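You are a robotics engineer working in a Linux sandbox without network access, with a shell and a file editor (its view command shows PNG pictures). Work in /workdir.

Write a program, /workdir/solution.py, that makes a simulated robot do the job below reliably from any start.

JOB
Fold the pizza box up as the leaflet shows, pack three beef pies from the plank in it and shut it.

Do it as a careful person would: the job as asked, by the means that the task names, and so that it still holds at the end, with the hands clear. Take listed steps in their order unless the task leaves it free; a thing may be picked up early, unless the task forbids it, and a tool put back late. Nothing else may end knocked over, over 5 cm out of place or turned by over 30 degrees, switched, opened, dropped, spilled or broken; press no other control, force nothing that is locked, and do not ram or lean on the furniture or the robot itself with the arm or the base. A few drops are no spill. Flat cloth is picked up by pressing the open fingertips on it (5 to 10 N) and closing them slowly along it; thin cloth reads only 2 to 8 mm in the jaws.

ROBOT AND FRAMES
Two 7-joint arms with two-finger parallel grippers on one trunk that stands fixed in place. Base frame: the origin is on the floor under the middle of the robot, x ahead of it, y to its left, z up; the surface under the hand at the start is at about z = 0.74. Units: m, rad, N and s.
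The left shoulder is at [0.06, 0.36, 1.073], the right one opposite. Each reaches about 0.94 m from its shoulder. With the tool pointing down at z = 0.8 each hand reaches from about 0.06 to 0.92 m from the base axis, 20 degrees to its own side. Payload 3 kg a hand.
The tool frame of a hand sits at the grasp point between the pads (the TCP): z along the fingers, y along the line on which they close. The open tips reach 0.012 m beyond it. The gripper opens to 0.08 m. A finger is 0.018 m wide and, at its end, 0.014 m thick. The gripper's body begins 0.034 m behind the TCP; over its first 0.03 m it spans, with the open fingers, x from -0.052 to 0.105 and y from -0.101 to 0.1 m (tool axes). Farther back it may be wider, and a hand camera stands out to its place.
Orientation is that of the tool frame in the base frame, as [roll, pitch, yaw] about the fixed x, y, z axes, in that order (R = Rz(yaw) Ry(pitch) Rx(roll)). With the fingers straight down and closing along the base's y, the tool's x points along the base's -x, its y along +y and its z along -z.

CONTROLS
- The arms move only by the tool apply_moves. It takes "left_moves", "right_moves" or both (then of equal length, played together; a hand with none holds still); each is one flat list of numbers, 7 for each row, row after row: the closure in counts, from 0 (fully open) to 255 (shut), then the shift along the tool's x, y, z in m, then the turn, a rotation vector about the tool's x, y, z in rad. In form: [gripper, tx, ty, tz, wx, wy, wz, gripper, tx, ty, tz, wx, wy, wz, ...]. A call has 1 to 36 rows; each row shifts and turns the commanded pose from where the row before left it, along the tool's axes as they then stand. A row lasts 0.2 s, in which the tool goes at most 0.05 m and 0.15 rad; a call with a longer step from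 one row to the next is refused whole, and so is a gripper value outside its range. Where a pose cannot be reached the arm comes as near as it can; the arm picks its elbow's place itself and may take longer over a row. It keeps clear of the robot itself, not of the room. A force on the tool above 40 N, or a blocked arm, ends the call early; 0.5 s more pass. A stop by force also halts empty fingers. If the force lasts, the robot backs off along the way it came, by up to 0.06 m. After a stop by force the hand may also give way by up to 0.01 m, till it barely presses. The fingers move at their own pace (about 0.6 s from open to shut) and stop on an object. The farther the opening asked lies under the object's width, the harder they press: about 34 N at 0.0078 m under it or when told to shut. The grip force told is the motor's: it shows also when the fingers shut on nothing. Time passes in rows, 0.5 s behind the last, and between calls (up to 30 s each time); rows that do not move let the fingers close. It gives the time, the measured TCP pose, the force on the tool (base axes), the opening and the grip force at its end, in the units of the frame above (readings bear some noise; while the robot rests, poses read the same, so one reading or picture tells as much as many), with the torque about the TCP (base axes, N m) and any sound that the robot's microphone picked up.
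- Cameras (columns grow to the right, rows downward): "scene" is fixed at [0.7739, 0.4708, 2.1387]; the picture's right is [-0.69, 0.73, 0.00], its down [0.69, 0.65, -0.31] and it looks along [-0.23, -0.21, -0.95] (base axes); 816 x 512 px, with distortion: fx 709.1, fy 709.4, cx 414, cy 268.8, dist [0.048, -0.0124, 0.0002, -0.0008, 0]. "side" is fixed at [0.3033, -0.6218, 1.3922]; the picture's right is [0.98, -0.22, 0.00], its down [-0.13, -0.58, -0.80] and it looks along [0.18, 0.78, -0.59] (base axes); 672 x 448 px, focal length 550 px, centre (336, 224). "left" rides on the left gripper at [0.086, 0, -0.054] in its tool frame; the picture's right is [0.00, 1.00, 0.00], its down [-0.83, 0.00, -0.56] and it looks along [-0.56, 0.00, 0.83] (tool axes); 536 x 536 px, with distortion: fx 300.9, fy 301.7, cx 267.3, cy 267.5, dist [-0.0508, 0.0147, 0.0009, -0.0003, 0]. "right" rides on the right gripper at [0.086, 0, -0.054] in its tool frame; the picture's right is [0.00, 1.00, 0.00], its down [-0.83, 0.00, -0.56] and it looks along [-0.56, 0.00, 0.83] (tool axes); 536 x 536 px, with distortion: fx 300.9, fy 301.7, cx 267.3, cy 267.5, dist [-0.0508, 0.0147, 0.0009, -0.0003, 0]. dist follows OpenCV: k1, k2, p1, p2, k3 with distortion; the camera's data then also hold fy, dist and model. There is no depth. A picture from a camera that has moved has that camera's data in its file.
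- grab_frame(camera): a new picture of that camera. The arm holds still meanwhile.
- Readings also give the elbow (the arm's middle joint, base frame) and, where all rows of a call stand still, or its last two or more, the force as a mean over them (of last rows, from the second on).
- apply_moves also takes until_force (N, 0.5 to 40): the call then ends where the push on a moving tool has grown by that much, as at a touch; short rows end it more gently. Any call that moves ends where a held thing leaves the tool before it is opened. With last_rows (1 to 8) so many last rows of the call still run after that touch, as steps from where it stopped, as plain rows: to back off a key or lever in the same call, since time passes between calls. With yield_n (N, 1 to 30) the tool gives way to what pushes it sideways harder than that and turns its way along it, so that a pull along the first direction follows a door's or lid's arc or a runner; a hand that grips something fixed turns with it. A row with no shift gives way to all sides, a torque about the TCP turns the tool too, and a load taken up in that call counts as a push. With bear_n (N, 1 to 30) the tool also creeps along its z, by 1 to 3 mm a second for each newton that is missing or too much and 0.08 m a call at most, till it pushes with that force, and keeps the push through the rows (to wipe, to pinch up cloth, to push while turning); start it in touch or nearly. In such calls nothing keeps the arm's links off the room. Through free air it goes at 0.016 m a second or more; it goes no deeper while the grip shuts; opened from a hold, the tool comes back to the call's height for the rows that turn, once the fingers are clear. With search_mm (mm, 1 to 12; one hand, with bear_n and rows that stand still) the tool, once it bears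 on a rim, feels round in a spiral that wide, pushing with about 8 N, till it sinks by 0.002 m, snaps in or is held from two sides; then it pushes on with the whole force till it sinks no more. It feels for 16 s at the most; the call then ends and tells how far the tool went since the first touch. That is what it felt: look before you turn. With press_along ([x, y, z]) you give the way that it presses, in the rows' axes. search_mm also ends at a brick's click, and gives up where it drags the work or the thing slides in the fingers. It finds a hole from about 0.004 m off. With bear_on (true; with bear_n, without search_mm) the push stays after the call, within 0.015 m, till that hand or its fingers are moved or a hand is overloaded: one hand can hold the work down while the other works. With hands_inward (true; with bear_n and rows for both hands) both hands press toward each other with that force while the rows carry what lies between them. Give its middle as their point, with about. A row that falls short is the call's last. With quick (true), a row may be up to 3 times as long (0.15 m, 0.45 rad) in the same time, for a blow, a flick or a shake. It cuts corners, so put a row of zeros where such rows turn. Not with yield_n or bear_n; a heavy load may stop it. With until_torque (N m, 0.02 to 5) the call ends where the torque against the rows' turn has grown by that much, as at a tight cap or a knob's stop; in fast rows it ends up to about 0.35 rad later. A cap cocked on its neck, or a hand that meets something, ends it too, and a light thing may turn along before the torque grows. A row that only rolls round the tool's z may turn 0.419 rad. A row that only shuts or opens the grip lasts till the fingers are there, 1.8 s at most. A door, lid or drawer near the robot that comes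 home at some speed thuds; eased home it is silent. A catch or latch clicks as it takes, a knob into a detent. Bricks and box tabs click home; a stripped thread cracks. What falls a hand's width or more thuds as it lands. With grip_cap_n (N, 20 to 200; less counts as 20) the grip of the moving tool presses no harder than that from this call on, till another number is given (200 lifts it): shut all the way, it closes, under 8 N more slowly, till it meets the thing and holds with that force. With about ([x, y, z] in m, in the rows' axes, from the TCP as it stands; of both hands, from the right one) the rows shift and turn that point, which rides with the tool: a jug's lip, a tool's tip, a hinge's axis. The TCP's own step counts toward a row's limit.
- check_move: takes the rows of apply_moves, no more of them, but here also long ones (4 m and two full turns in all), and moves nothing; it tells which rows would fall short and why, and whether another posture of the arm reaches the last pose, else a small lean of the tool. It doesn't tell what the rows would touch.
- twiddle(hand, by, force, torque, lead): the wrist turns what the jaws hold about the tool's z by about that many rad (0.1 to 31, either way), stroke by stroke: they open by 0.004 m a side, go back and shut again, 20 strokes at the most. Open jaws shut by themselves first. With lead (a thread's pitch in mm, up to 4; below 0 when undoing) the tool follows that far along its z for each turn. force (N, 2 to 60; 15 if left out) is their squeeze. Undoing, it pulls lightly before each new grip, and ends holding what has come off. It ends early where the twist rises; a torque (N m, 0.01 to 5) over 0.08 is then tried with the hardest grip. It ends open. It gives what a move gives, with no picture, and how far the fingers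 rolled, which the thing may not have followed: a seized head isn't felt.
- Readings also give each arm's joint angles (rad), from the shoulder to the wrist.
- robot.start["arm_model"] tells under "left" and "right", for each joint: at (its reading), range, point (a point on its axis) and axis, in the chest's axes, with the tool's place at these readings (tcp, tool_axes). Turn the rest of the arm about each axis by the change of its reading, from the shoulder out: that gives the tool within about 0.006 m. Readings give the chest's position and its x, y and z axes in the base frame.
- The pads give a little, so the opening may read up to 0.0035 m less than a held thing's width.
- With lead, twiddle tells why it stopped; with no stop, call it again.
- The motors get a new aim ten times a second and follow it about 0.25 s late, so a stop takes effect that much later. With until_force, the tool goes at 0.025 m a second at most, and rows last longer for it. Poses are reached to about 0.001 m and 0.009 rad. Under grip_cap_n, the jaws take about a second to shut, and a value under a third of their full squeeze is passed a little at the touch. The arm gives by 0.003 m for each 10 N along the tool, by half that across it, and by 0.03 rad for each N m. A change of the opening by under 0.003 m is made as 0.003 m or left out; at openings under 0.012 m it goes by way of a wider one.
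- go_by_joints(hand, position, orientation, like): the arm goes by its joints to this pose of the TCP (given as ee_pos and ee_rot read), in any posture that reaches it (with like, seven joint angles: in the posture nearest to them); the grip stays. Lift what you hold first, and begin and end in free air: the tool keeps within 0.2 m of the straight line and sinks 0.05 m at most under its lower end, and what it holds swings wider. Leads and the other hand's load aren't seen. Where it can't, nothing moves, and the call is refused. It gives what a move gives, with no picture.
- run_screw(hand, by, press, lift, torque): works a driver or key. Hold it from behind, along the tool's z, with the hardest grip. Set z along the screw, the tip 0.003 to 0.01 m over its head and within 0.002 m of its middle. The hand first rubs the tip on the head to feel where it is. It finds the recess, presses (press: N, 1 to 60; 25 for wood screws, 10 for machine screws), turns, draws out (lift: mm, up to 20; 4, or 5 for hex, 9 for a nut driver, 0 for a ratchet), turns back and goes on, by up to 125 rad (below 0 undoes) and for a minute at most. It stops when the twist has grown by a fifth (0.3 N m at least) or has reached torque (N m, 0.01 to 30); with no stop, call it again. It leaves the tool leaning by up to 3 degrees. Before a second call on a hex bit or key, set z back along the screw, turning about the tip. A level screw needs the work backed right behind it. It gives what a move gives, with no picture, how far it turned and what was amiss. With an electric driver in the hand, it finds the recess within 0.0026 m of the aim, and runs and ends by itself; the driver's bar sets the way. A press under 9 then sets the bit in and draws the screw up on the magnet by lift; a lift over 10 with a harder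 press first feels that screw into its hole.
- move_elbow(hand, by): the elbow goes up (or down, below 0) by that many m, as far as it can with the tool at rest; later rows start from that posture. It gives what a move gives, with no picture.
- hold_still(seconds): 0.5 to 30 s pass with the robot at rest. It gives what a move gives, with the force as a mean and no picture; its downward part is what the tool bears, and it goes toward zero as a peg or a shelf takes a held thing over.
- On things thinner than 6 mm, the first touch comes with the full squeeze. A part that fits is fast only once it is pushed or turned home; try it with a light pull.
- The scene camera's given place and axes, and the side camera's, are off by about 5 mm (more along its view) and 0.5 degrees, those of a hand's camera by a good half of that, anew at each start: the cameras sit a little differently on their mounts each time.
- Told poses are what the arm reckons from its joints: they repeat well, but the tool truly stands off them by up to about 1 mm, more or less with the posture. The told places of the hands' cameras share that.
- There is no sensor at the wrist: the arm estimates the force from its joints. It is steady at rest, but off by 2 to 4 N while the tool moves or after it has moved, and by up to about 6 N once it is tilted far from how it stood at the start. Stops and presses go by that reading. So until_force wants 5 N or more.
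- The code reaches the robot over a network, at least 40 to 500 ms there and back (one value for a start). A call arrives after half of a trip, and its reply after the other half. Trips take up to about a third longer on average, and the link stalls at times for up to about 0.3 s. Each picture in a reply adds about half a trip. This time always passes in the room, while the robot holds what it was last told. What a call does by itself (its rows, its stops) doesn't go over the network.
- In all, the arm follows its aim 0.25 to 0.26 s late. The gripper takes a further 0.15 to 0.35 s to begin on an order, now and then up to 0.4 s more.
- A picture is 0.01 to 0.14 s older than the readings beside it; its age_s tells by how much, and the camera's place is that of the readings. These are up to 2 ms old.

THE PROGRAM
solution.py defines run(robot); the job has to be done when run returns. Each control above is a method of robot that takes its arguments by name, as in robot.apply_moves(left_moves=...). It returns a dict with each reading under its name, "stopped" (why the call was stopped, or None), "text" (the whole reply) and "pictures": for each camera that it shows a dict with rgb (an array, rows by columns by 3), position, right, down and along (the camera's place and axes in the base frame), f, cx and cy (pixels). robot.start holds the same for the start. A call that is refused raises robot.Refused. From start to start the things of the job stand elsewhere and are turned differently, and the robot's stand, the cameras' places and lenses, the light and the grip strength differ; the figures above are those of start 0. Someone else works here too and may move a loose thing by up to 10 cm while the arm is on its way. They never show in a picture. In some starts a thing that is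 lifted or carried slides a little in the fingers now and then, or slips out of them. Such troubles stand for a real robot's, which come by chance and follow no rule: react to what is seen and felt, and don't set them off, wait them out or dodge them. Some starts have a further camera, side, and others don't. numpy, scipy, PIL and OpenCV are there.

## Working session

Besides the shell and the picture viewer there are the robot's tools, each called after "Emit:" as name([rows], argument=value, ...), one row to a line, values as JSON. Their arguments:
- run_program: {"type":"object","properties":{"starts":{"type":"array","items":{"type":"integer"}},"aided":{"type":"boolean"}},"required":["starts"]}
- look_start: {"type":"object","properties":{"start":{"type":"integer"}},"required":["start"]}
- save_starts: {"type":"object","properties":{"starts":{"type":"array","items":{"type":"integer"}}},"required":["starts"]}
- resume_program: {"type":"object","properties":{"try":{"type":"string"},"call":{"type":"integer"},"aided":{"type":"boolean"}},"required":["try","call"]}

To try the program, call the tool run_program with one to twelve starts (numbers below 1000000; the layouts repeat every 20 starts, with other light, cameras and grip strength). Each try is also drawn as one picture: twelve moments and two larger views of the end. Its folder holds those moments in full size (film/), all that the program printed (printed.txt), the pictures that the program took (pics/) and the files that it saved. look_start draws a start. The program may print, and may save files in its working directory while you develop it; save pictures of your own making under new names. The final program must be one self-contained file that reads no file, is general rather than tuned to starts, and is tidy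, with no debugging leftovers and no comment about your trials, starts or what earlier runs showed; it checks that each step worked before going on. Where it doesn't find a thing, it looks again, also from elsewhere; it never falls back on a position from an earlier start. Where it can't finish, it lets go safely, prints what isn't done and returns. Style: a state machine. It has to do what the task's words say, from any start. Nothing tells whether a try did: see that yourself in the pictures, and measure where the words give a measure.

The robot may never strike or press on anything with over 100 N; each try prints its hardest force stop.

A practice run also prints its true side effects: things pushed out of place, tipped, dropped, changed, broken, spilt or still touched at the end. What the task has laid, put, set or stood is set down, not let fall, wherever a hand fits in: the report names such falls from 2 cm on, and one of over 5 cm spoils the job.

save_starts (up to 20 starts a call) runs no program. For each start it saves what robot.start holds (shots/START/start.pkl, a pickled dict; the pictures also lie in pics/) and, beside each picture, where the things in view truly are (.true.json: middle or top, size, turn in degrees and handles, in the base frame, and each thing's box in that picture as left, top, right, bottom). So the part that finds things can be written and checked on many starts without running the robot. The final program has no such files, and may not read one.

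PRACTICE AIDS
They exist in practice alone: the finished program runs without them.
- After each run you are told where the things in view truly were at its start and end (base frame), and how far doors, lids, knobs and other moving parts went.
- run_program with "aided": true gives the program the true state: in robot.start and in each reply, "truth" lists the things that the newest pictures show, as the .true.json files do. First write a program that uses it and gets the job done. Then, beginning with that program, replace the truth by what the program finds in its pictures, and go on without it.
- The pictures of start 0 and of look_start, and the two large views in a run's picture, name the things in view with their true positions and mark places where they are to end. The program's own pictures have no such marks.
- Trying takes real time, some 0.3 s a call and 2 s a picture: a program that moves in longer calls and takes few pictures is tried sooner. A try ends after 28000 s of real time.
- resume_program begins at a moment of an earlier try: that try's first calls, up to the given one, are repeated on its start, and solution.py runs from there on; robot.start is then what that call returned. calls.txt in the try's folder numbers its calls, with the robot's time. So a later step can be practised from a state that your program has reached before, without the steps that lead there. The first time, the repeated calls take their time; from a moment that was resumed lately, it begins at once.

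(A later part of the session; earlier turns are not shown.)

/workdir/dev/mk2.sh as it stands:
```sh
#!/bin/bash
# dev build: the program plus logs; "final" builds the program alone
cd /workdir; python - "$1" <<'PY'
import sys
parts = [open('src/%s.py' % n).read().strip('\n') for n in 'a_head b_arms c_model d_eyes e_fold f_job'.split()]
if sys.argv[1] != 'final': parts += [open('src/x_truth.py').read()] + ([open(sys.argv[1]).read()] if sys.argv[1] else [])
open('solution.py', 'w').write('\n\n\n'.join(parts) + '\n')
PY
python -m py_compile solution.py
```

```bash
cd /workdir && cat src/e_fold.py
```

```text
class Crease:
    """A crease that lies on the table, with a flap of the given depth beyond it."""

    def __init__(self, hinge, outward, depth):
        self.hinge, self.outward, self.depth = vec(*hinge, 0), vec(*outward, 0), depth

    def tool(self, yaw, lean_out=0):
        return tool(yaw, lean_out * self.outward[:2])

    def finger(self, out, height, axes):
        """The waypoint that puts the fingers' lower edge, on the side that faces the crease, at this spot."""
        edge = vec(-FINGER_HALF * np.sign((axes.T @ self.outward)[0]), 0, TIP)
        return self.hinge + out * self.outward + height * UP - axes @ edge, axes

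    def push_spot(self, angle, lead, below_rim=11):
        """Where that edge pushes the flap when it stands at `angle`; `lead` is how far it aims into the card."""
        s, c, half = sin(angle), cos(angle), CARD / 2
        if angle < 90:
            drop = np.interp(angle, (20, 60), (8, below_rim))
            return self.depth * c + half * s - lead, max(2.0, half + self.depth * s - half * c - drop)
        reach = self.depth - below_rim
        return reach * c + (half - lead) * s, half + reach * s - (half - lead) * c


def lid_point(back, lid, along, off=0.0):
    """The point `along` the lid from its hinge and `off` its middle plane, inward, at these two crease angles."""
    def way(angle):
        return vec(0, -cos(angle), sin(angle))
    return vec(0, -WALL_HINGE, CARD / 2) + WALL_HEIGHT * way(back) + along * way(back + lid) + off * way(back + lid + 90)


def inner_wall_point(front, top, inner, along):
    """(v, z) of a point on the inner wall's outer face."""
    def way(angle):
        return vec(cos(angle), sin(angle))
    heading = front + top + inner
    return (vec(WALL_HINGE, CARD / 2) + WALL_HEIGHT * way(front) + TOP_WIDTH * way(front + top)
            + along * way(heading) + CARD / 2 * way(heading - 90))


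class Folder:
    """The hand movements that fold the card. Creases spring back by about half, so most are bent too far."""

    SKIM = 0.8      # height of a fingertip that is to catch the edge of flat card

    def __init__(self, arms):
        self.arms = arms

    def slide(self, goal):
        """Cage two opposite corners of the flat card between the fingertips and slide it to `goal`."""
        arms, here = self.arms, self.arms.frame
        side, yaw = (1, 53) if here.heading > -12 else (-1, 127)
        corner = Crease((-70.5 * side, -FLAP_HINGE - FLAP_DEPTH), (-0.6 * side, -0.8), 0)

        def cage(clear, height, frame=here):
            poses = {'left': (vec(side * (97.5 + 0.7 * clear), 166.5 + 0.7 * clear, TIP + height), tool(0), 0),
                     'right': corner.finger(clear - 13, height, corner.tool(yaw, -14)) + (36,)}
            return {hand: (here.from_base(frame.to_base(place)), here.axes.T @ frame.axes @ axes, opening)
                    for hand, (place, axes, opening) in poses.items()}

        def through(*poses):
            return {hand: [pose[hand] for pose in poses] for hand in HANDS}

        arms.fly(through(cage(10, 100), cage(10, 9), cage(10, 4), cage(10, 4)))
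        arms.move(through(cage(10, 0.5), cage(10, 0.5)), step=1)
        if max(arms.give(hand)[2] for hand in HANDS) > 1.8:
            raise Trouble('a finger came down on the card')
        arms.move(through(cage(10, 1.6), cage(4, 1.6), cage(0, 1.6)))
        travel = max(np.linalg.norm(cage(0, 0, goal)[hand][0] - cage(0, 0)[hand][0]) for hand in HANDS)
        try:
            for share in np.r_[np.arange(12, travel, 36) / travel, 1]:
                arms.trust_heights()
                frame = Frame(*(here.origin + share * (goal.origin - here.origin))[:2],
                              here.heading + share * (goal.heading - here.heading))
                arms.move(cage(0, 1.6, frame), step=6)
        finally:
            free = {hand: arms.aimed(hand)[0] + cage(10, 0.5, frame)[hand][0] - cage(0, 0, frame)[hand][0] for hand in HANDS}
            arms.fly({hand: [(place,), (place,), (place + 8 * UP,), (place + 50 * UP,)] for hand, place in free.items()})
        arms.frame = goal

    def buckle(self, creases, squeeze, top):
        """Squeeze the flat card between both hands and lift its edges, so that both flaps start to fold."""
        arms = self.arms
        depth = next(iter(creases.values())).depth

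        def finger(hand, out, height):      # leaning in puts the working edge lowest; later it would only crowd the wrists
            return creases[hand].finger(out, height, creases[hand].tool(0, np.interp(height, (6, 20), (-3, 0))))

        def through(spots):
            return {hand: [finger(hand, out, height + level[hand]) for out, height in spots(hand)] for hand in creases}

        def up_when_pushed(hand):
            return creases[hand].outward[0]

        level = arms.feel_table({hand: finger(hand, depth + 5, 0) + (40,) for hand in creases})
        arms.move(through(lambda hand: [(depth + 5, self.SKIM + 0.4)] * 2 + [
            (depth - inward, self.SKIM + rise - up_when_pushed(hand) * offset)
            for inward, rise, offset in ((-1, 0, 0), (1, 0, 0), (3, 0.2, 0.5), (4, 1.5, 1), (5, 3, 1))]))
        give = {hand: arms.give(hand) for hand in creases}
        out = {hand: give[hand] @ crease.outward for hand, crease in creases.items()}
        mean_out = np.mean(list(out.values()))
        if not 2.5 < mean_out < 9.5:
            raise Trouble('the fingers did not meet both edges of the card')

        def arc(hand):
            for angle, share in ((5, .75), (7, .9), (10, 1), (10, 1), (13, 1), (13, 1), (17, 1), (21, .95),
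                                 (21, .95), (26, .85), (33, .75), (top, .65)):
                scale = share * squeeze / mean_out
                radius = depth - 5 + out[hand] * (1 - scale)
                yield radius * cos(angle), self.SKIM + radius * sin(angle) - scale * give[hand][2]
            yield from ((depth * cos(top), depth * sin(top)), (depth * cos(25) + 3, depth * sin(25)), (depth + 8, 12))

        arms.move(through(arc))

    def lift_edge(self, hand, crease, yaw, top, bite=6.0):
        """Start a fold with one hand: press the finger against the card's edge and lift it by friction."""
        arms, depth, axes = self.arms, crease.depth, crease.tool(yaw, -4)

        def through(spots):
            return {hand: [crease.finger(out, height + level[hand], axes) for out, height in spots]}

        level = arms.feel_table({hand: crease.finger(depth + 5, 0, axes) + (20,)})
        arms.move(through([(depth + 5, self.SKIM + 0.4)] * 2 + [
            (depth - inward, self.SKIM + rise) for inward, rise in ((-1, 0), (1, 0), (3, 0), (bite - 1, .5), (bite, 2.5))]))
        radius = depth - bite
        arms.move(through([(radius * cos(a), self.SKIM + radius * sin(a)) for a in np.linspace(7, top, 9)]
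                          + [(depth * cos(top), depth * sin(top)),
                             (depth * cos(top - 15) + 3, depth * sin(top - 15)), (depth + 7, 13)]))

    def pinch_up(self, crease):
        """Start a fold to one side: one finger bears on the card, the other closes on its edge and is tipped up."""
        arms, sag = self.arms, 2.0      # by which the load on one finger turns the hand back

        def span(angle, width, squeeze=5, clear=1, height=-10):
            edge = crease.depth * sin(angle) + 1
            tilt = np.degrees(np.arcsin((edge - CARD) / (width + FINGER_THICK)))
            out = crease.depth * cos(angle) + angle / 12 + clear        # the flap lags a little
            middle = vec(out, edge + height) - width / 2 * vec(cos(tilt), sin(tilt))
            place = crease.hinge + middle[0] * crease.outward + middle[1] * UP - crease.tool(90, -tilt) @ (0, 0, TIP)
            return place, crease.tool(90, -tilt - sag), width - squeeze

        arms.fly({'left': (vec(0, crease.hinge[1] + 260, 170), tool(-45)), 'right': span(0, 80, 0, 5, 120)})
        arms.fly({'right': [span(0, 80, 0, 5, height) for height in (10, 4)]})
        arms.move({'right': [span(0, 80, 0, 5)] * 2}, step=2.5)
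        if abs(arms.give('right')[2] - 9.5) > 3:
            raise Trouble('the fingertips did not come down astride the crease')
        sag = np.degrees((arms.aimed('right')[1] - arms.frame.axes.T @ arms.measured('right')[1])[:, 2] @ crease.outward)
        arms.move({'right': [span(0, 76, 0)] * 2 + [span(0, 75)] * 4
                   + [span(angle, 75 - 3 * (angle // 10)) for angle in range(2, 59, 2)]})
        arms.move({'right': [span(angle, 60, 5, clear, height) for angle, clear, height in (
            (58, 1, -4), (58, 1, -1), (54, 2, 1), (46, 4, 2), (38, 6, 3), (30, 8, 4))]})
        arms.grip('right', 80)
        arms.rise('right')

    @staticmethod
    def bend_way(crease, start, top, lead, axes_at):
        angles = np.linspace(start, top, int((top - start) / 8) + 2)
        return [crease.finger(*crease.push_spot(a, np.interp(a, (start, start + 14), (min(1, lead), lead))), axes_at(a))
                for a in angles]

    @staticmethod
    def release_way(crease, top, axes_at):
        rest = 0.6 * top - 4
        angles = np.arange(top, rest - 25, -15)
        way = [crease.finger(*crease.push_spot(a, -3), axes_at(a)) for a in angles]
        return way + [(way[-1][0] + 6 * crease.outward,)]

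    def fold_sides(self, angle):
        """Bend both side walls far over, the hands backing each other.

        An upright wall gives no backing and the card would slide off, so the walls pass upright one after the other.
        """
        arms, sign = self.arms, {'left': 1, 'right': -1}
        creases = {hand: Crease((s * SIDE_HINGE, 0), (s, 0), SIDE_DEPTH) for hand, s in sign.items()}
        stands = {hand: angle[SIDE[s] + ' side'] for hand, s in sign.items()}

        def axes(hand, slope):      # leaning out keeps the wrists apart
            return creases[hand].tool(0, np.interp(slope, (80, 125), (0, 25 if hand == 'left' else 16)))

        def way(hand, slopes):
            leads = np.interp(slopes - stands[hand], (0, 14), (1, 3))
            return [creases[hand].finger(*creases[hand].push_spot(a, lead), axes(hand, a)) for a, lead in zip(slopes, leads)]

        self.line_up(sign, 0)
        if min(stands.values()) < FLAT:
            self.buckle(creases, 11.7, 40)
            stands = dict.fromkeys(HANDS, 14)
        standing = {hand: stand > 40 for hand, stand in stands.items()}
        midway = {hand: stand + 15 if any(standing.values()) else 52 for hand, stand in stands.items()}
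        tops = dict(zip(sorted(HANDS[::-1], key=standing.get, reverse=True), (131, 140)))
        arms.fly({hand: crease.finger(SIDE_DEPTH + 7, crease.push_spot(stands[hand], 0)[1], tool(0)) + (40,)
                  for hand, crease in creases.items()})
        arms.move({hand: way(hand, np.linspace(stands[hand], midway[hand], 7)) for hand in HANDS})
        if not any(standing.values()) and arms.give('left')[0] - arms.give('right')[0] < 1.5:
            raise Trouble('a wall has not come up')
        for hand, top in tops.items():
            arms.move({hand: way(hand, np.arange(top, midway[hand], -6)[::-1])})
        arms.wait(7)
        arms.fly({hand: self.release_way(creases[hand], top, partial(axes, hand)) for hand, top in tops.items()})
        self.fall_out()

    def line_up(self, sign, v, height=120):
        """Bring one hand behind the other, each over its side of the card."""
        self.arms.fly({hand: [(vec(side * out, v + shift * (1 if hand == 'left' else -1), z), tool(0))
                              for out, shift, z in ((90, 130, height + 40), (140, 70, height + 20), (150, 20, height))]
                       for hand, side in sign.items()})

    def in_line(self):
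        left, right = (self.arms.aimed(hand)[0] for hand in HANDS)
        return abs(left[1] - right[1]) < 160 < abs(left[0] - right[0])

    def fall_out(self, height=110):
        """Draw the hands back from the card, lift them and bring them side by side again."""
        places = {hand: self.arms.aimed(hand)[0] for hand in HANDS}
        ways = {}
        for hand, (u, v, z) in places.items():
            u = 152 * np.sign(2 * u - sum(place[0] for place in places.values()))
            aside, top = (1 if hand == 'left' else -1), max(height, z + 15)
            ways[hand] = [(vec(u, v, z + 15), tool(0)), (vec(u, v, top),), (vec(u * 0.92, v + 70 * aside, top + 20),),
                          (vec(u * 0.5, min(v + 130 * aside, 150), top + 30),)]
        self.arms.fly(ways)
        self.arms.lift_elbows()

    def fold_ears(self, end, sides):
        """Sweep the ears at one end inward, far over, while the other hand holds the card down at the other end.

        The finger rises with the ear, which hangs on a leaning wall; held low, the ear would snag on the floor.
        """
        arms, top = self.arms, 160
        hand, holder = ('left', 'right') if end > 0 else ('right', 'left')
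        arms.fly({hand: (vec(0, end * 190, 140), tool(0), 0), holder: (vec(0, -end * 175, 140), tool(end * 90), 80)})
        arms.press(holder, 0, -end * 175, tool(end * 90), 80, 9)
        for side in sides:
            axes = tool(0, (6 * side, 0))
            hinge = vec(side * 93, end * EAR_HINGE, 16) - axes @ (0, 0, TIP)

            def spot(angle, clear=0):
                along = vec(-side * sin(angle), end * cos(angle), 0)
                normal = vec(side * cos(angle), end * sin(angle), 0)
                radius = np.interp(angle, (0, 20, 45, 70, 90, 115, 150), (56, 58, 54, 48, 46, 46, 44))
                beside = CARD / 2 + 9 * abs(normal[0]) + 16 * abs(normal[1]) + clear
                return hinge + radius * along + beside * normal + 8 * sin(angle) * UP

            arms.fly({hand: [(vec(*spot(0, 16)[:2], 90), axes), (spot(0, 16),)]})
            arms.move({hand: [(spot(a),) for a in np.linspace(0, top, 16)]})
            arms.wait(4)
            arms.fly({hand: [(spot(a),) for a in np.linspace(top, 70, 6)] + [(vec(*spot(70)[:2], 90),)]})
        arms.fly({hand: (vec(0, end * 190, 120), tool(0))})
        arms.rise(holder)

    def raise_front(self, angle):
        """Curl the front panels up, from their free edge inward."""
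        arms = self.arms
        arms.fly({'left': (vec(0, 210, 140), tool(-90), 20), 'right': (vec(0, -90, 140), tool(0), 20)})
        arms.press('right', 0, -72, tool(0, (8, 0)), 20, 9)
        wall = Crease((0, WALL_HINGE), (0, 1), 86)
        inner = Crease((0, WALL_HINGE + WALL_HEIGHT + TOP_WIDTH), (0, 1), INNER_DEPTH)
        axes, start = wall.tool(-90, -4), angle['front'] + angle['top'] + angle['inner']
        if start < 9:
            self.lift_edge('left', Crease((0, 147), (0, 1), 49), -90, 50, bite=5.5)

        def spot(angle):
            return wall.finger(wall.depth * cos(angle), CARD / 2 + wall.depth * sin(angle) - 13, axes)

        arms.fly({'left': [wall.finger(106, 15, axes), wall.finger(102.5, 2.5, axes)]})
        arms.move({'left': self.bend_way(inner, np.clip(start, 12, 30), 55, 3, lambda a: axes)
                   + [spot(a) for a in np.arange(34, 101, 6)]})
        arms.wait(3)
        arms.fly({'left': [spot(a) for a in np.arange(90, 40, -12)] + [(vec(0, 190, 120),)]})
        arms.rise('right')

    def roll_front(self, angle):
        """Roll the inner wall over the front ears, and end with the fingers astride the double wall.

        A fingertip runs over the narrow top strip, for both its creases have to bend alike. The right hand
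        bears on the back ears meanwhile: that holds the box and sets the side walls upright.
        """
        arms = self.arms

        def on_ears(height, opening):
            return vec(0, -EAR_HINGE, height + TIP), tool(90), opening

        def leading(v, height):
            return vec(0, v + FINGER_THICK + 11.5, height + TIP), tool(0), 23

        def trailing(v, height, lean, opening):
            axes = tool(0, (0, lean))
            return vec(0, v, height) - axes @ (0, opening / 2, TIP), axes, opening

        arms.fly({'left': (vec(0, 215, 140), tool(0), 23), 'right': on_ears(125, 80)})
        arms.fly({'right': [on_ears(100, 80), on_ears(54, 80)]})
        arms.move({'right': [on_ears(*spot) for spot in ((47, 80), (44, 74), (41, 68), (38, 62), (34, 62), (31, 62))
                             for _ in range(3)]})
        if arms.give('right')[2] < 4:
            raise Trouble('the holding hand did not come down on the back ears')
        now = vec(angle['front'], angle['top'], angle['inner'])
        if now[1] + now[2] < 72:
            way = [inner_wall_point(*(now + k * vec(90 - now[0], 12, 12)), 12) for k in np.linspace(0, 1, 6)]
            arms.fly({'left': [leading(way[0][0] + 30, 110), leading(way[0][0] + 22, way[0][1] - 3)]})
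            arms.move({'left': [leading(*spot) for spot in way]}, step=6)
            arms.move({'left': [leading(*spot) for spot in ((80, 59), (76, 56), (72, 52), (65, 51), (70, 51), (70, 51))]}, step=2)
            arms.move({'left': [leading(*spot) for spot in ((70, 42), (68, 36), (66, 30), (62, 20), (61, 9))]}, step=3)
        else:       # rolled before and sprung back: the outer finger sets the wall upright, the inner one presses it in
            clear = WALL_HINGE + WALL_HEIGHT * cos(now[0]) + 12
            arms.fly({'left': [trailing(clear, 100, 27, 64), trailing(clear, 33, 27, 64)]})
            arms.move({'left': [trailing(*spot) for spot in (
                (98, 37, 27, 64), (98, 37, 27, 52), (98, 37, 27, 42), (98, 37, 27, 34), (98, 37, 27, 32), (98, 35, 18, 30),
                (98, 32, 9, 28), (98, 28, 0, 26), (98, 20, 0, 24), (98, 9, 0, 23))]}, step=4, swing=3)
        self.set_top_strip()
        arms.rise('right')

    def set_top_strip(self):
        """Bear on the double wall with the palm, the fingers loose: under a lasting load the top strip creeps level."""
        arms = self.arms
        arms.move({'left': [(vec(0, 86.5, height + TIP), tool(0), 23) for height in (9, 9, 1)]}, step=4)
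        for height in (-2, -4, -5.5):
            if arms.force('left') < 25:
                arms.move({'left': (vec(0, 86.5, height + TIP),)}, step=1)
        arms.wait(12)
        arms.move({'left': (vec(0, 86.5, 13 + TIP),)}, step=8)

    def straddle_front(self):
        self.arms.fly({'left': [(vec(0, EAR_HINGE, 120), tool(0), 60), (vec(0, EAR_HINGE - 5, 30),)]})

    def seat_tabs(self, count):
        """Pinch the double wall lightly and press it down with the palm until so many tabs have clicked home."""
        arms, goal = self.arms, self.arms.clicks + count

        def astride(height, opening, lean=0):
            axes = tool(0, (0, lean))
            return vec(0, EAR_HINGE, height) - axes @ (0, 0, TIP), axes, opening

        for again in range(3):
            if arms.clicks >= goal:
                break
            if again:
                arms.move({'left': [astride(13, 8), astride(13, 23), astride(13, 23)]})
                self.set_top_strip()
            # The tabs drag on the floor; rocking the hand lifts the inner wall past it.
            arms.move({'left': [astride(13, 22, -5)] * 2 + [astride(13, 8, -5)] * 5
                       + [astride(13, 8, lean) for lean in (-2, 1, 4, 4, 2, 0, 0)]})
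            for height in (3, -1, -5.5):
                if arms.clicks < goal and arms.width('left') < 13:
                    arms.move({'left': [astride(height, 8)] * 3}, step=5)
            for _ in range(2):
                if arms.clicks < goal and arms.width('left') < 13:
                    arms.wait(3)

    def leave_front(self):
        """Open wide before lifting the hand, or the wall would wedge between the fingers and come along."""
        arms = self.arms
        u, v, z = arms.aimed('left')[0]
        arms.move({'left': [(vec(u, v, max(z, 14 + TIP)), None, opening) for opening in (None, 30, 30, 70, 70, 70)]})
        arms.fly({'left': (vec(u, v, 120),)})

    def drag_tray(self, goal):
        """Take the tray by its double wall and slide it to `goal`."""
        arms = self.arms
        arms.fly({'left': [(vec(0, EAR_HINGE, 120), tool(0), 34), (vec(0, EAR_HINGE, 70),)]})
        arms.move({'left': (vec(0, EAR_HINGE, 36),)}, step=8)
        arms.grip('left', 4)
        if not 6 < arms.width('left') < 13:
            raise Trouble('the front wall is not between the fingers')
        arms.frame = goal
        try:
            arms.move({'left': (vec(0, EAR_HINGE, 36), tool(0))}, step=8, swing=1.5)
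        finally:
            arms.grip('left', 34)
        arms.rise('left', 120)

    def hold_lid(self):
        self.arms.fly({'left': (vec(0, -120, 150), tool(-90), 80), 'right': (vec(0, -380, 140), tool(90), 20)})
        self.arms.press('left', 0, -180, tool(-90, (0, 6)), 80, 9)

    def start_wings(self):
        sign, v = {'left': -1, 'right': 1}, -245
        self.line_up(sign, v)
        self.buckle({hand: Crease((s * WING_HINGE, v), (s, 0), WING_DEPTH) for hand, s in sign.items()}, 13.7, 45)
        self.fall_out()

    def fold_wings(self, stands):
        """Fold the wings just upright: their spring against the side walls is what keeps the lid shut.

        One finger's pad pushes, while the other finger stays clear over the lid. The wing's edge clings to the pad,
        so the pad rises with it.
        """
        arms, top = self.arms, 94
        self.hold_lid()
        for side, start in stands.items():
            axes = tool(90, (4 * side, -18))

            def pad(angle, lead, above=0):
                drop = np.interp(angle, (45, 80), (min(8, WING_DEPTH * sin(start) - 5), 9))
                out = WING_DEPTH * cos(angle) + CARD / 2 * sin(angle) - lead
                edge = vec(side * (WING_HINGE + out), -292, WING_DEPTH * sin(angle) - drop + above)
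                return edge - axes @ (0, -side * 40, TIP), axes, 80

            arms.fly({'right': [pad(start, -9, 55), pad(start, -9)]})
            arms.move({'right': [pad(start, -3), pad(start, 1)] + [pad(a, 3) for a in np.linspace(start + 2, top, 16)]})
            arms.fly({'right': [pad(a, -4) for a in np.linspace(top, 35, 5)] + [pad(25, -9, 50)]})
        arms.fly({'right': (vec(0, -380, 120), tool(90))})
        arms.rise('left', 140)

    def fold_flap(self, start):
        """Bend the flap right over, so that it rests a little past upright and slips in behind the front wall."""
        arms, top = self.arms, 168
        crease = Crease((0, -FLAP_HINGE), (0, -1), FLAP_DEPTH)
        self.hold_lid()
        if start < 10:
            self.lift_edge('right', crease, 90, 48)
            start = 16
        axes = crease.tool(90, 6)
        out, height = crease.push_spot(start, 1)
        arms.fly({'right': [crease.finger(FLAP_DEPTH + 6, height + 1, axes), crease.finger(out + 3, height, axes)]})
        arms.move({'right': self.bend_way(crease, start, top, 3, lambda a: axes)})
        arms.wait(6)
        arms.fly({'right': self.release_way(crease, top, lambda a: axes)})
        arms.rise('right', 120)
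        arms.rise('left', 140)

    def hold_tray(self):
        """Bear on the tray near its front, with the wrist well clear of where the lid will swing."""
        axes = tool(-90, (0, 11))
        self.arms.fly({'left': [(vec(0, 46, 150), tool(-90), 80), (vec(0, 46, 90), axes)]})
        self.arms.lift_elbows(15)
        self.arms.press('left', 0, 46, axes, 80, 6, hover=80)

    def start_lid(self, flap):
        """Take the lid by its flap and lift it until it no longer falls back flat."""
        arms, top = self.arms, 52

        def pinch(angle, flex=0.0):
            heading = angle + min(flap, 100) - flex
            return lid_point(angle, 0, LID_LENGTH) + 24 * vec(0, -cos(heading), sin(heading)), tool(0, (0, heading - 90))

        arms.fly({'right': (vec(0, -322, 120), tool(0), 36)})
        self.hold_tray()
        arms.fly({'right': [(pinch(0)[0] + (0, 5, 45), pinch(0)[1]), pinch(0)]})
        arms.grip('right', 0)
        if not 1 < arms.width('right') < 6:
            raise Trouble('the flap is not between the fingers')
        arms.move({'right': [pinch(a, min(a / 2, 8)) for a in np.linspace(3, top, 13)]})
        arms.wait(3)
        arms.move({'right': [pinch(a, 8 * (a - 24) / (top - 24)) for a in np.linspace(top, 24, 6)]})
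        arms.grip('right', 36)
        place, axes = arms.aimed('right')
        arms.fly({'right': [(place - 45 * axes[:, 2],), (vec(0, -320, 190), tool(0))]})
        arms.rise('left', 140)

    def raise_lid(self, start):
        """Push the lid up from behind until the back wall stands."""
        arms, lean, top = self.arms, 20, 92
        axes = tool(90, (0, -lean))

        def behind(angle, clear=0.0):
            inset = np.interp(angle, (10, 45), (11, 22))
            on_face = angle < 90 - lean
            bend = np.interp(angle, (20, 40), (0, 8)) + max(0, angle - 90)
            touch = lid_point(min(angle, 90), bend, LID_LENGTH - (0 if on_face else inset), -CARD / 2)
            return touch - (0, clear, 0) - axes @ (-FINGER_HALF, 0, TIP - (inset if on_face else 0)), axes, 0

        first = behind(start - 1, 14)[0]
        arms.fly({'right': (vec(0, first[1] - 30, first[2] + 110), axes, 0)})
        self.hold_tray()
        arms.fly({'right': [(first + (0, -20, 0),), (first,)]})
        arms.move({'right': [behind(a) for a in np.linspace(start, top, 20)]})
        arms.wait(6)
        arms.fly({'right': [behind(a, 4) for a in np.linspace(top, 40, 7)]})
        arms.fly({'right': [(arms.aimed('right')[0] + (0, -50, 20),), (vec(0, -340, 270), tool(30))]})
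        arms.rise('left', 140)

    def shut_lid(self, angle):
        """Hold both wings in with one corner of a fingertip each, and swing the lid down between the side walls.

        Only its friction on the table holds the tray. So the lid goes up slowly and on a low arc, which bears on the
        tray; once the lid is over, the tray is drawn forward, and its drag sets the back wall upright.
        """
        arms, along, off, end = self.arms, 150, 24, 166
        sign = {'left': -1, 'right': 1}
        back, start = angle['back'], angle['back'] + angle['lid']
        wings = {hand: min(85, angle[SIDE[s] + ' wing']) for hand, s in sign.items()}
        held = {hand: 83 - 0.4 * min(25, wing - min(wings.values())) for hand, wing in wings.items()}
        first = min(start, 80)      # lower down, a wing may lie outside its wall

        def beside(hand, out, slope, wing=90, above=0.0):
            side, axes = sign[hand], tool(15 * sign[hand], (14 * sign[hand], 0))
            corner = axes @ (side * FINGER_HALF, FINGER_THICK, TIP)
            wall = np.interp(slope, (40, 55, 65, 78, 90, 105, 125), (34, 45, 50, 56, 62, 73, 90))
            wall = back if slope == start else max(wall, min(back, slope))
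            drag = np.interp(slope, (95, 135, end), (0, 44, 50)) * (slope != start)
            point = lid_point(wall, slope - wall, along, off - WING_DEPTH * (1 - sin(wing)))
            return point + (side * out, drag, above) - corner, axes, 0

        def rim(wing):
            return WING_HINGE + CARD / 2 + WING_DEPTH * cos(wing)

        self.line_up(sign, *beside('left', 0, start, above=60)[0][1:])
        arms.fly({hand: [beside(hand, 138, start, above=60), beside(hand, rim(wing) + 8, start, wing)]
                  for hand, wing in wings.items()})
        arms.move({hand: [beside(hand, rim(w) - 3 - 3 * k / 8, start, w) for k, w in enumerate(np.linspace(wing, 90, 9))]
                   + [beside(hand, held[hand], start)] for hand, wing in wings.items()})
        if sum(arms.give(hand)[0] * side for hand, side in sign.items()) < 1.5:
            raise Trouble('the fingers do not hold both wings')
        for slopes, step in ((np.linspace(first, 100, 18), 3), (np.linspace(100, end, 19), 8)):
            arms.move({hand: [beside(hand, held[hand], slope) for slope in slopes[1:]] for hand in HANDS}, step=step)
        arms.move({hand: [beside(hand, out, end) for out in (86, 90, 96, 104)] for hand in HANDS})
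        self.fall_out(130)

    def press_lid(self):
        arms = self.arms
        arms.fly({'left': [(vec(0, 60, 170), tool(0), 40), (vec(0, 60, 115),)]})
        arms.move({'left': (vec(0, 60, 59.5),)}, step=4)
        arms.wait(4)
        arms.rise('left', 150)
```

```bash
cd /workdir && cat src/a_head.py src/b_arms.py
```

```text
"""Fold a pizza box as its leaflet shows, pack three pies in it and shut it.

Lengths are in mm and angles in degrees. The box frame has its origin on the table under the middle of the
box's floor, u across the box (away from the robot), v toward the front wall and z up.
"""
import re
from functools import partial

import cv2
import numpy as np
from scipy.spatial.transform import Rotation

HANDS = ('left', 'right')
SHOULDER = {'left': (60.0, 360.0), 'right': (60.0, -360.0)}
TABLE_Z = 740.0
UP = np.array([0.0, 0.0, 1.0])
TIP = 12.0              # the fingertips reach this far beyond the TCP
FINGER_HALF = 9.0       # half the width of a finger
FINGER_THICK = 14.0

CARD = 3.0
SIDE_HINGE, SIDE_DEPTH = 91.5, 47.5
EAR_HINGE = 93.2
WALL_HINGE, WALL_HEIGHT = 96.5, 48.3
TOP_WIDTH, INNER_DEPTH = 6.7, 45.0
LID_LENGTH = 183.2
WING_HINGE, WING_DEPTH = 87.1, 38.0
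FLAP_DEPTH = 37.5
FLAP_HINGE = WALL_HINGE + WALL_HEIGHT + LID_LENGTH
FLAT = 10.0             # a flap that stands lower gives a finger nothing to get under
PIE_RADIUS, PIE_HEIGHT, PLANK = 28.0, 28.0, 12.0
SIDE = {1: 'far', -1: 'near'}
END = {1: 'front', -1: 'back'}


def vec(*values):
    return np.array(values, float)


def sin(angle):
    return np.sin(np.radians(angle))


def cos(angle):
    return np.cos(np.radians(angle))


def turn(rotation_vector):
    """The matrix of a rotation vector given in degrees."""
    return Rotation.from_rotvec(np.radians(rotation_vector)).as_matrix()


def tool(yaw, lean=(0, 0)):
    """Fingers down. At yaw 0 the camera is on the robot's side; the wrist leans toward (u, v) by `lean`."""
    return turn((-lean[1], lean[0], 0)) @ turn((0, 0, yaw)) @ np.diag([-1.0, 1.0, -1.0])


class Trouble(Exception):
    """A step could not go on as planned."""


class OutOfReach(Trouble):
    """An arm came only near its aim."""


class Frame:
    """A place and heading on the table."""

    def __init__(self, x=0.0, y=0.0, heading=0.0):
        self.origin = vec(x, y, TABLE_Z)
        self.heading = heading
        self.axes = turn((0, 0, heading))

    def to_base(self, points):
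        return np.asarray(points, float) @ self.axes.T + self.origin

    def from_base(self, points):
        return (np.asarray(points, float) - self.origin) @ self.axes


class Arms:
    """Moves the hands through waypoints (place, orientation, opening) given in a frame on the table.

    A waypoint may leave out its last entries or hold None: these stay as they are.
    """

    def __init__(self, robot):
        self.robot = robot
        self.reply = robot.start
        self.frame = Frame()
        self.clicks = 0
        self.aim = {hand: self.measured(hand) for hand in HANDS}
        self.opening = {hand: min(80.0, self.width(hand)) for hand in HANDS}
        self.trail = {hand: [] for hand in HANDS}       # the poses passed since the hand was last in free air

    def measured(self, hand):
        return (1000 * vec(*self.reply[hand + '_ee_pos']),
                Rotation.from_euler('xyz', self.reply[hand + '_ee_rot']).as_matrix())

    def place(self, hand):
        return self.frame.from_base(self.measured(hand)[0])

    def aimed(self, hand):
        place, axes = self.aim[hand]
        return self.frame.from_base(place), self.frame.axes.T @ axes

    def yaw(self, hand):
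        axes = self.aimed(hand)[1]
        return np.degrees(np.arctan2(-axes[0, 1], axes[1, 1]))

    def give(self, hand):
        """How far the hand is pushed off its aim."""
        return self.place(hand) - self.aimed(hand)[0]

    def force(self, hand):
        return np.linalg.norm(self.reply[hand + '_contact_force'])

    def width(self, hand):
        return 1000 * self.reply[hand + '_grip_width']

    def grip_force(self, hand):
        return self.reply[hand + '_gripper_force']

    def _take(self, reply):
        self.reply = reply
        heard = [line for line in reply['text'].splitlines() if 'heard' in line]
        self.clicks += sum(line.count('click') for line in heard)

    def _filled(self, hand, way):
        (place, axes), opening, full = self.aim[hand], self.opening[hand], []
        for point in [way] if isinstance(way, tuple) else way:
            p, r, w = point + (None,) * (3 - len(point))
            place = place if p is None else self.frame.to_base(p)
            axes = axes if r is None else self.frame.axes @ r
            opening = opening if w is None else w
            full.append((place, axes, opening))
        return full

    def move(self, ways, step=40.0, swing=7.5):
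        """Play the hands' ways together, in rows of at most `step` mm and `swing` degrees."""
        ways = {hand: self._filled(hand, way) for hand, way in ways.items()}
        poses = {hand: [self.aim[hand] + (self.opening[hand],)] for hand in ways}
        for index in range(max(map(len, ways.values()))):
            legs = {}
            for hand, way in ways.items():
                (p0, r0, _), (p1, r1, opening) = poses[hand][-1], way[min(index, len(way) - 1)]
                legs[hand] = p0, r0, p1 - p0, Rotation.from_matrix(r0.T @ r1).as_rotvec(degrees=True), opening
            size = max(max(np.linalg.norm(leg[2]) / step, np.linalg.norm(leg[3]) / swing) for leg in legs.values())
            count = max(1, int(np.ceil(size - 1e-6)))
            for hand, (p0, r0, shift, spin, opening) in legs.items():
                poses[hand] += [(p0 + shift * k / count, r0 @ turn(spin * k / count), opening)
                                for k in range(1, count + 1)]
        for first in range(0, len(next(iter(poses.values()))) - 1, 36):
            self._play({hand: chain[first:first + 37] for hand, chain in poses.items()})

    def _play(self, chains):
        rows = {}
        for hand, chain in chains.items():
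            rows[hand + '_moves'] = [
                float(value) for (p0, r0, _), (p1, r1, opening) in zip(chain, chain[1:])
                for value in (round(255 * (1 - opening / 80)), *(r0.T @ (p1 - p0) / 1000),
                              *Rotation.from_matrix(r0.T @ r1).as_rotvec())]
        self._take(self.robot.apply_moves(**rows))
        why = self.reply['stopped'] or ('out of reach' if 'out of reach' in self.reply['text'] else None)
        for hand, chain in chains.items():
            self.aim[hand] = self.measured(hand) if why else chain[-1][:2]
            reached = np.argmin([np.linalg.norm(pose[0] - self.aim[hand][0]) for pose in chain]) if why else len(chain) - 1
            self.opening[hand] = chain[reached][2]
            self.trail[hand] += chain[:reached]
        if why and 'left the tool' not in why:
            raise Trouble(why) if self.reply['stopped'] else OutOfReach(why)
        if why and len(chain) > 2:      # a light touch sets this stop off too; the eyes tell what is held
            row = min(max(2, int(re.search(r'row (\d+)', why + ' row 2').group(1))), len(chain) - 1)
            self.move({hand: self._waypoints(chain[row:]) for hand, chain in chains.items()})

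    def _waypoints(self, poses):
        return [(self.frame.from_base(place), self.frame.axes.T @ axes, opening) for place, axes, opening in poses]

    def fly(self, ways, **pace):
        """Move through free air, and reckon on from where the hands arrive."""
        try:
            self.move(ways, **pace)
        finally:
            for hand in ways:
                self.trail[hand] = []
        for hand in ways:
            place, axes = self.measured(hand)
            astray = Rotation.from_matrix(axes.T @ self.aim[hand][1]).magnitude() > 0.015
            self.aim[hand] = place, axes if astray else self.aim[hand][1]

    def trust_heights(self):
        for hand, (place, axes) in self.aim.items():
            self.aim[hand] = vec(*place[:2], self.measured(hand)[0][2]), axes

    def back_out(self, distance=15):
        """Retrace the last bit of the hands' ways, to take the load off."""
        ways = {}
        for hand, trail in self.trail.items():
            far = [i for i, pose in enumerate(trail) if np.linalg.norm(pose[0] - self.aim[hand][0]) > distance]
            way = trail[far[-1] if far else 0:][::-1]
            if way:
                ways[hand] = self._waypoints(way)
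        if ways:
            self.fly(ways)

    def grip(self, hand, opening):
        self.move({hand: [(None, None, opening)] * 4})

    def wait(self, seconds):
        self._take(self.robot.hold_still(seconds=seconds))

    def elbow_aside(self, hand):
        reach = self.measured(hand)[0][:2] - SHOULDER[hand]
        elbow = 1000 * vec(*self.reply[hand + '_elbow'][:2]) - SHOULDER[hand]
        return abs(reach[0] * elbow[1] - reach[1] * elbow[0]) / np.linalg.norm(reach)

    def lift_elbows(self, limit=40):
        """Bring back elbows that have swung aside, where they could meet the room."""
        for hand in HANDS:
            if self.elbow_aside(hand) > limit:
                self._take(self.robot.move_elbow(hand=hand, by=0.3))
                self.aim[hand] = self.measured(hand)

    def swing(self, hand, place, axes):
        """Go by the joints to a pose in free air, if the arm can, and arrive with the elbow in the arm's plane.

        Close to the shoulder the elbow has to give way to one side; it is sent inward, away from the room.
        """
        place, axes = self.frame.to_base(place), self.frame.axes @ axes
        mirror, reach = (-1 if hand == 'left' else 1), place[:2] - SHOULDER[hand]
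        bearing, yaw = np.arctan2(reach[1], reach[0]), np.arctan2(-axes[0, 1], axes[1, 1])
        twist = float(np.linalg.norm(reach) < 335)
        try:
            self._take(self.robot.go_by_joints(
                hand=hand, position=list(place / 1000), orientation=list(Rotation.from_matrix(axes).as_euler('xyz')),
                like=[mirror * bearing - twist, -twist / 2, twist, 2.3, 0, 0.9, mirror * (bearing - yaw)]))
        except self.robot.Refused:
            return
        self.aim[hand] = self.measured(hand)
        if self.reply['stopped']:
            raise Trouble(self.reply['stopped'])

    def untwist(self, hand):
        """High in free air, take out of the arm the twist that builds up as it moves and would swing the elbow."""
        if abs(self.reply[hand + '_joint angles'][2]) > 0.3 and self.place(hand)[2] > 180:
            self.swing(hand, *self.aimed(hand))

    def press(self, hand, u, v, axes, opening, depth, hover=110):
        """Set the fingertips on flat card and aim `depth` below it."""
        corners = [(x, y, TIP) for x in (-FINGER_HALF, FINGER_HALF)
                   for y in (-opening / 2 - FINGER_THICK, opening / 2 + FINGER_THICK)]
        touch = CARD - min((axes @ corner)[2] for corner in corners)
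        self.fly({hand: [(vec(u, v, hover), axes, opening), (vec(u, v, touch + 8),), (vec(u, v, touch + 3),)]})
        self.move({hand: (vec(u, v, touch - depth),)}, step=2.5)
        if abs(self.give(hand)[2] - depth) > 3.5:
            raise Trouble('the fingertips did not come down on flat card')

    def feel_table(self, poses):
        """Touch the table at waypoints that are reckoned to lie on it; tells how much higher each hand finds it."""
        self.fly({hand: [(place + height * UP, *rest) for height in (70, 8, 3, 3)] for hand, (place, *rest) in poses.items()})
        self.move({hand: [(pose[0] - 2.5 * UP,)] * 2 for hand, pose in poses.items()}, step=1)
        level = {hand: self.give(hand)[2] - 2.5 for hand in poses}
        if max(level.values()) > 1.8:
            raise Trouble('a finger did not come down on the bare table')
        return {hand: height if height > -1.6 else 0.0 for hand, height in level.items()}     # else beyond its edge

    def rise(self, hand, height=110):
        place, _ = self.aimed(hand)
        self.fly({hand: [(place + 6 * UP,), (place + 14 * UP,), (vec(*place[:2], max(height, place[2] + 14)),)]})
```

```bash
cd /workdir && ls runs/147_start250 && sed -n 20,75p runs/147_start250/calls.txt | cut -c1-260; cat dev/rp.py; cat /tmp/t4.py; cat dev/rs.py
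```

```text
calls.txt
film
film.png
pics
printed.txt
solution.py
20 37.8 s go_by_joints
21 40.9 s apply_moves
22 42.5 s apply_moves
23 45.3 s apply_moves
24 46.8 s apply_moves
25 48.0 s apply_moves
26 49.7 s apply_moves
27 52.5 s apply_moves
28 54.0 s apply_moves
29 55.2 s apply_moves
30 57.0 s apply_moves
31 59.6 s apply_moves
32 61.1 s apply_moves
33 65.4 s apply_moves
34 65.8 s grab_frame
35 66.4 s grab_frame
36 70.0 s apply_moves
37 70.4 s grab_frame
38 71.0 s grab_frame
39 75.6 s apply_moves
40 77.7 s apply_moves
41 79.2 s apply_moves
42 80.6 s apply_moves
43 82.8 s apply_moves
44 84.9 s apply_moves
45 86.9 s apply_moves
46 89.2 s apply_moves
47 91.4 s apply_moves
48 93.7 s apply_moves
49 95.1 s apply_moves
50 96.9 s apply_moves
51 101.8 s apply_moves
52 102.1 s grab_frame
53 102.6 s grab_frame
54 106.4 s apply_moves
55 106.8 s grab_frame
56 107.3 s grab_frame
57 111.6 s apply_moves
58 113.7 s apply_moves
59 115.9 s apply_moves
60 118.2 s apply_moves
61 122.0 s apply_moves
62 123.2 s apply_moves
63 125.5 s apply_moves
64 127.1 s apply_moves
65 128.9 s apply_moves
66 131.4 s apply_moves
67 135.0 s apply_moves
68 135.4 s grab_frame
69 135.9 s grab_frame
70 139.7 s apply_moves
71 140.0 s grab_frame
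72 140.6 s grab_frame
73 145.3 s apply_moves
74 146.8 s apply_moves
75 149.1 s apply_moves
"""replay helpers for unaided runs"""
import sys, json, glob, numpy as np, cv2, importlib
sys.path.insert(0,'/workdir'); import solution as S
from PIL import Image
np.set_printoptions(precision=1, suppress=True, linewidth=200)
def files(run): return [f[:-4] for f in sorted(glob.glob('/workdir/runs/%s/pics/*.png'%run)) if '/000_' not in f]
def load(f, eyes):
    j=json.load(open(f+'.json')); j['rgb']=np.array(Image.open(f+'.png').convert('RGB')); h=f.split('_')[-1]; return S.View(h, j, eyes.mounts[h])
def calibrated(run):
    eyes=S.Eyes(None); F=files(run); v=[load(f,eyes) for f in F[:8]]
    box=eyes.search(S.Box(np.zeros(len(S.COORDINATES))), v[:2]); eyes.calibrate(box, v); return eyes, F
def show(b): return 'None' if b is None else '%s '%b.state[:3]+' '.join('%s=%.1f'%(k,v) for k,v in b.angle.items() if k not in S.Job.LOCKED)
__import__('sys').path.insert(0,'/workdir/dev')
from rp import *
eyes,F=calibrated('134_start211')
box=S.Box(np.zeros(len(S.COORDINATES))).having({'x':557,'y':-19,'heading':2,'back':35,'lid':6,'flap':101,**S.both('wing',43),**S.both('back ear',91),**S.Job.LOCKED})
src = '''
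def _find(self):
    self.take_box(Box(%r)); self.eyes.mounts = {h: np.array(m) for h, m in %r.items()}; self.calibrated = True
    self.clicks_before_roll = -2; self.work_x = 555.0; self.pies = [np.array(p) for p in [[578.,461,766],[774.,460,766]]]; Job.find = _find0
_find0 = Job.find; Job.find = _find
''' % ([float(x) for x in box.state], {h: [float(x) for x in m] for h, m in eyes.mounts.items()})
open('/tmp/rs_extra.py','w').write(src)
"""rs.py RUN TAG[:k] [extra.py] : builds solution.py so that it resumes after the k-th look with that tag; prints the call"""
import sys, pickle, re, subprocess, numpy as np
run = '/workdir/runs/'+sys.argv[1]; tag, _, k = sys.argv[2].partition(':')
D = pickle.load(open(run+'/data.pkl','rb')); idx = [i for i, d in enumerate(D) if d['tag'] == tag][int(k or -1)]; d = D[idx]
grabs = [l for l in open(run+'/calls.txt') if 'grab_frame' in l]; lines = open(run+'/calls.txt').read().splitlines()
call = int(re.match(r'\s*(\d+)', grabs[d['views'][-1]['n']]).group(1))
while 'grab_frame' in [l for l in lines if re.match(r'\s*%d\b'%call, l)][0]: call -= 1
pies = [list(p) for p in D[0]['pies']] if D[0].get('pies') else []
if tag in ('pack', 'shut', 'press') and d.get('pies'): pies = [list(p) for p in d['pies']]
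locked = d['angle']['front'] > 85 and d['angle']['inner'] > 90
src = '''
def _find(self):
    self.take_box(Box(%r)); self.eyes.mounts = {h: np.array(m) for h, m in %r.items()}; self.calibrated = True
    self.clicks_before_roll = %r; self.work_x = %r; self.pies = [np.array(p) for p in %r]; Job.find = _find0
_find0 = Job.find; Job.find = _find
''' % ([float(x) for x in d['seen']], {h: [float(x) for x in m] for h, m in d['mounts'].items()}, -2 if locked else None, float(d['seen'][0]), [[float(x) for x in p] for p in pies])
open('/tmp/rs_extra.py','w').write(src + (open(sys.argv[3]).read() if len(sys.argv) > 3 else ''))
subprocess.run(['/workdir/dev/mk2.sh','/tmp/rs_extra.py']); print('call', call, np.round(d['seen']))
```

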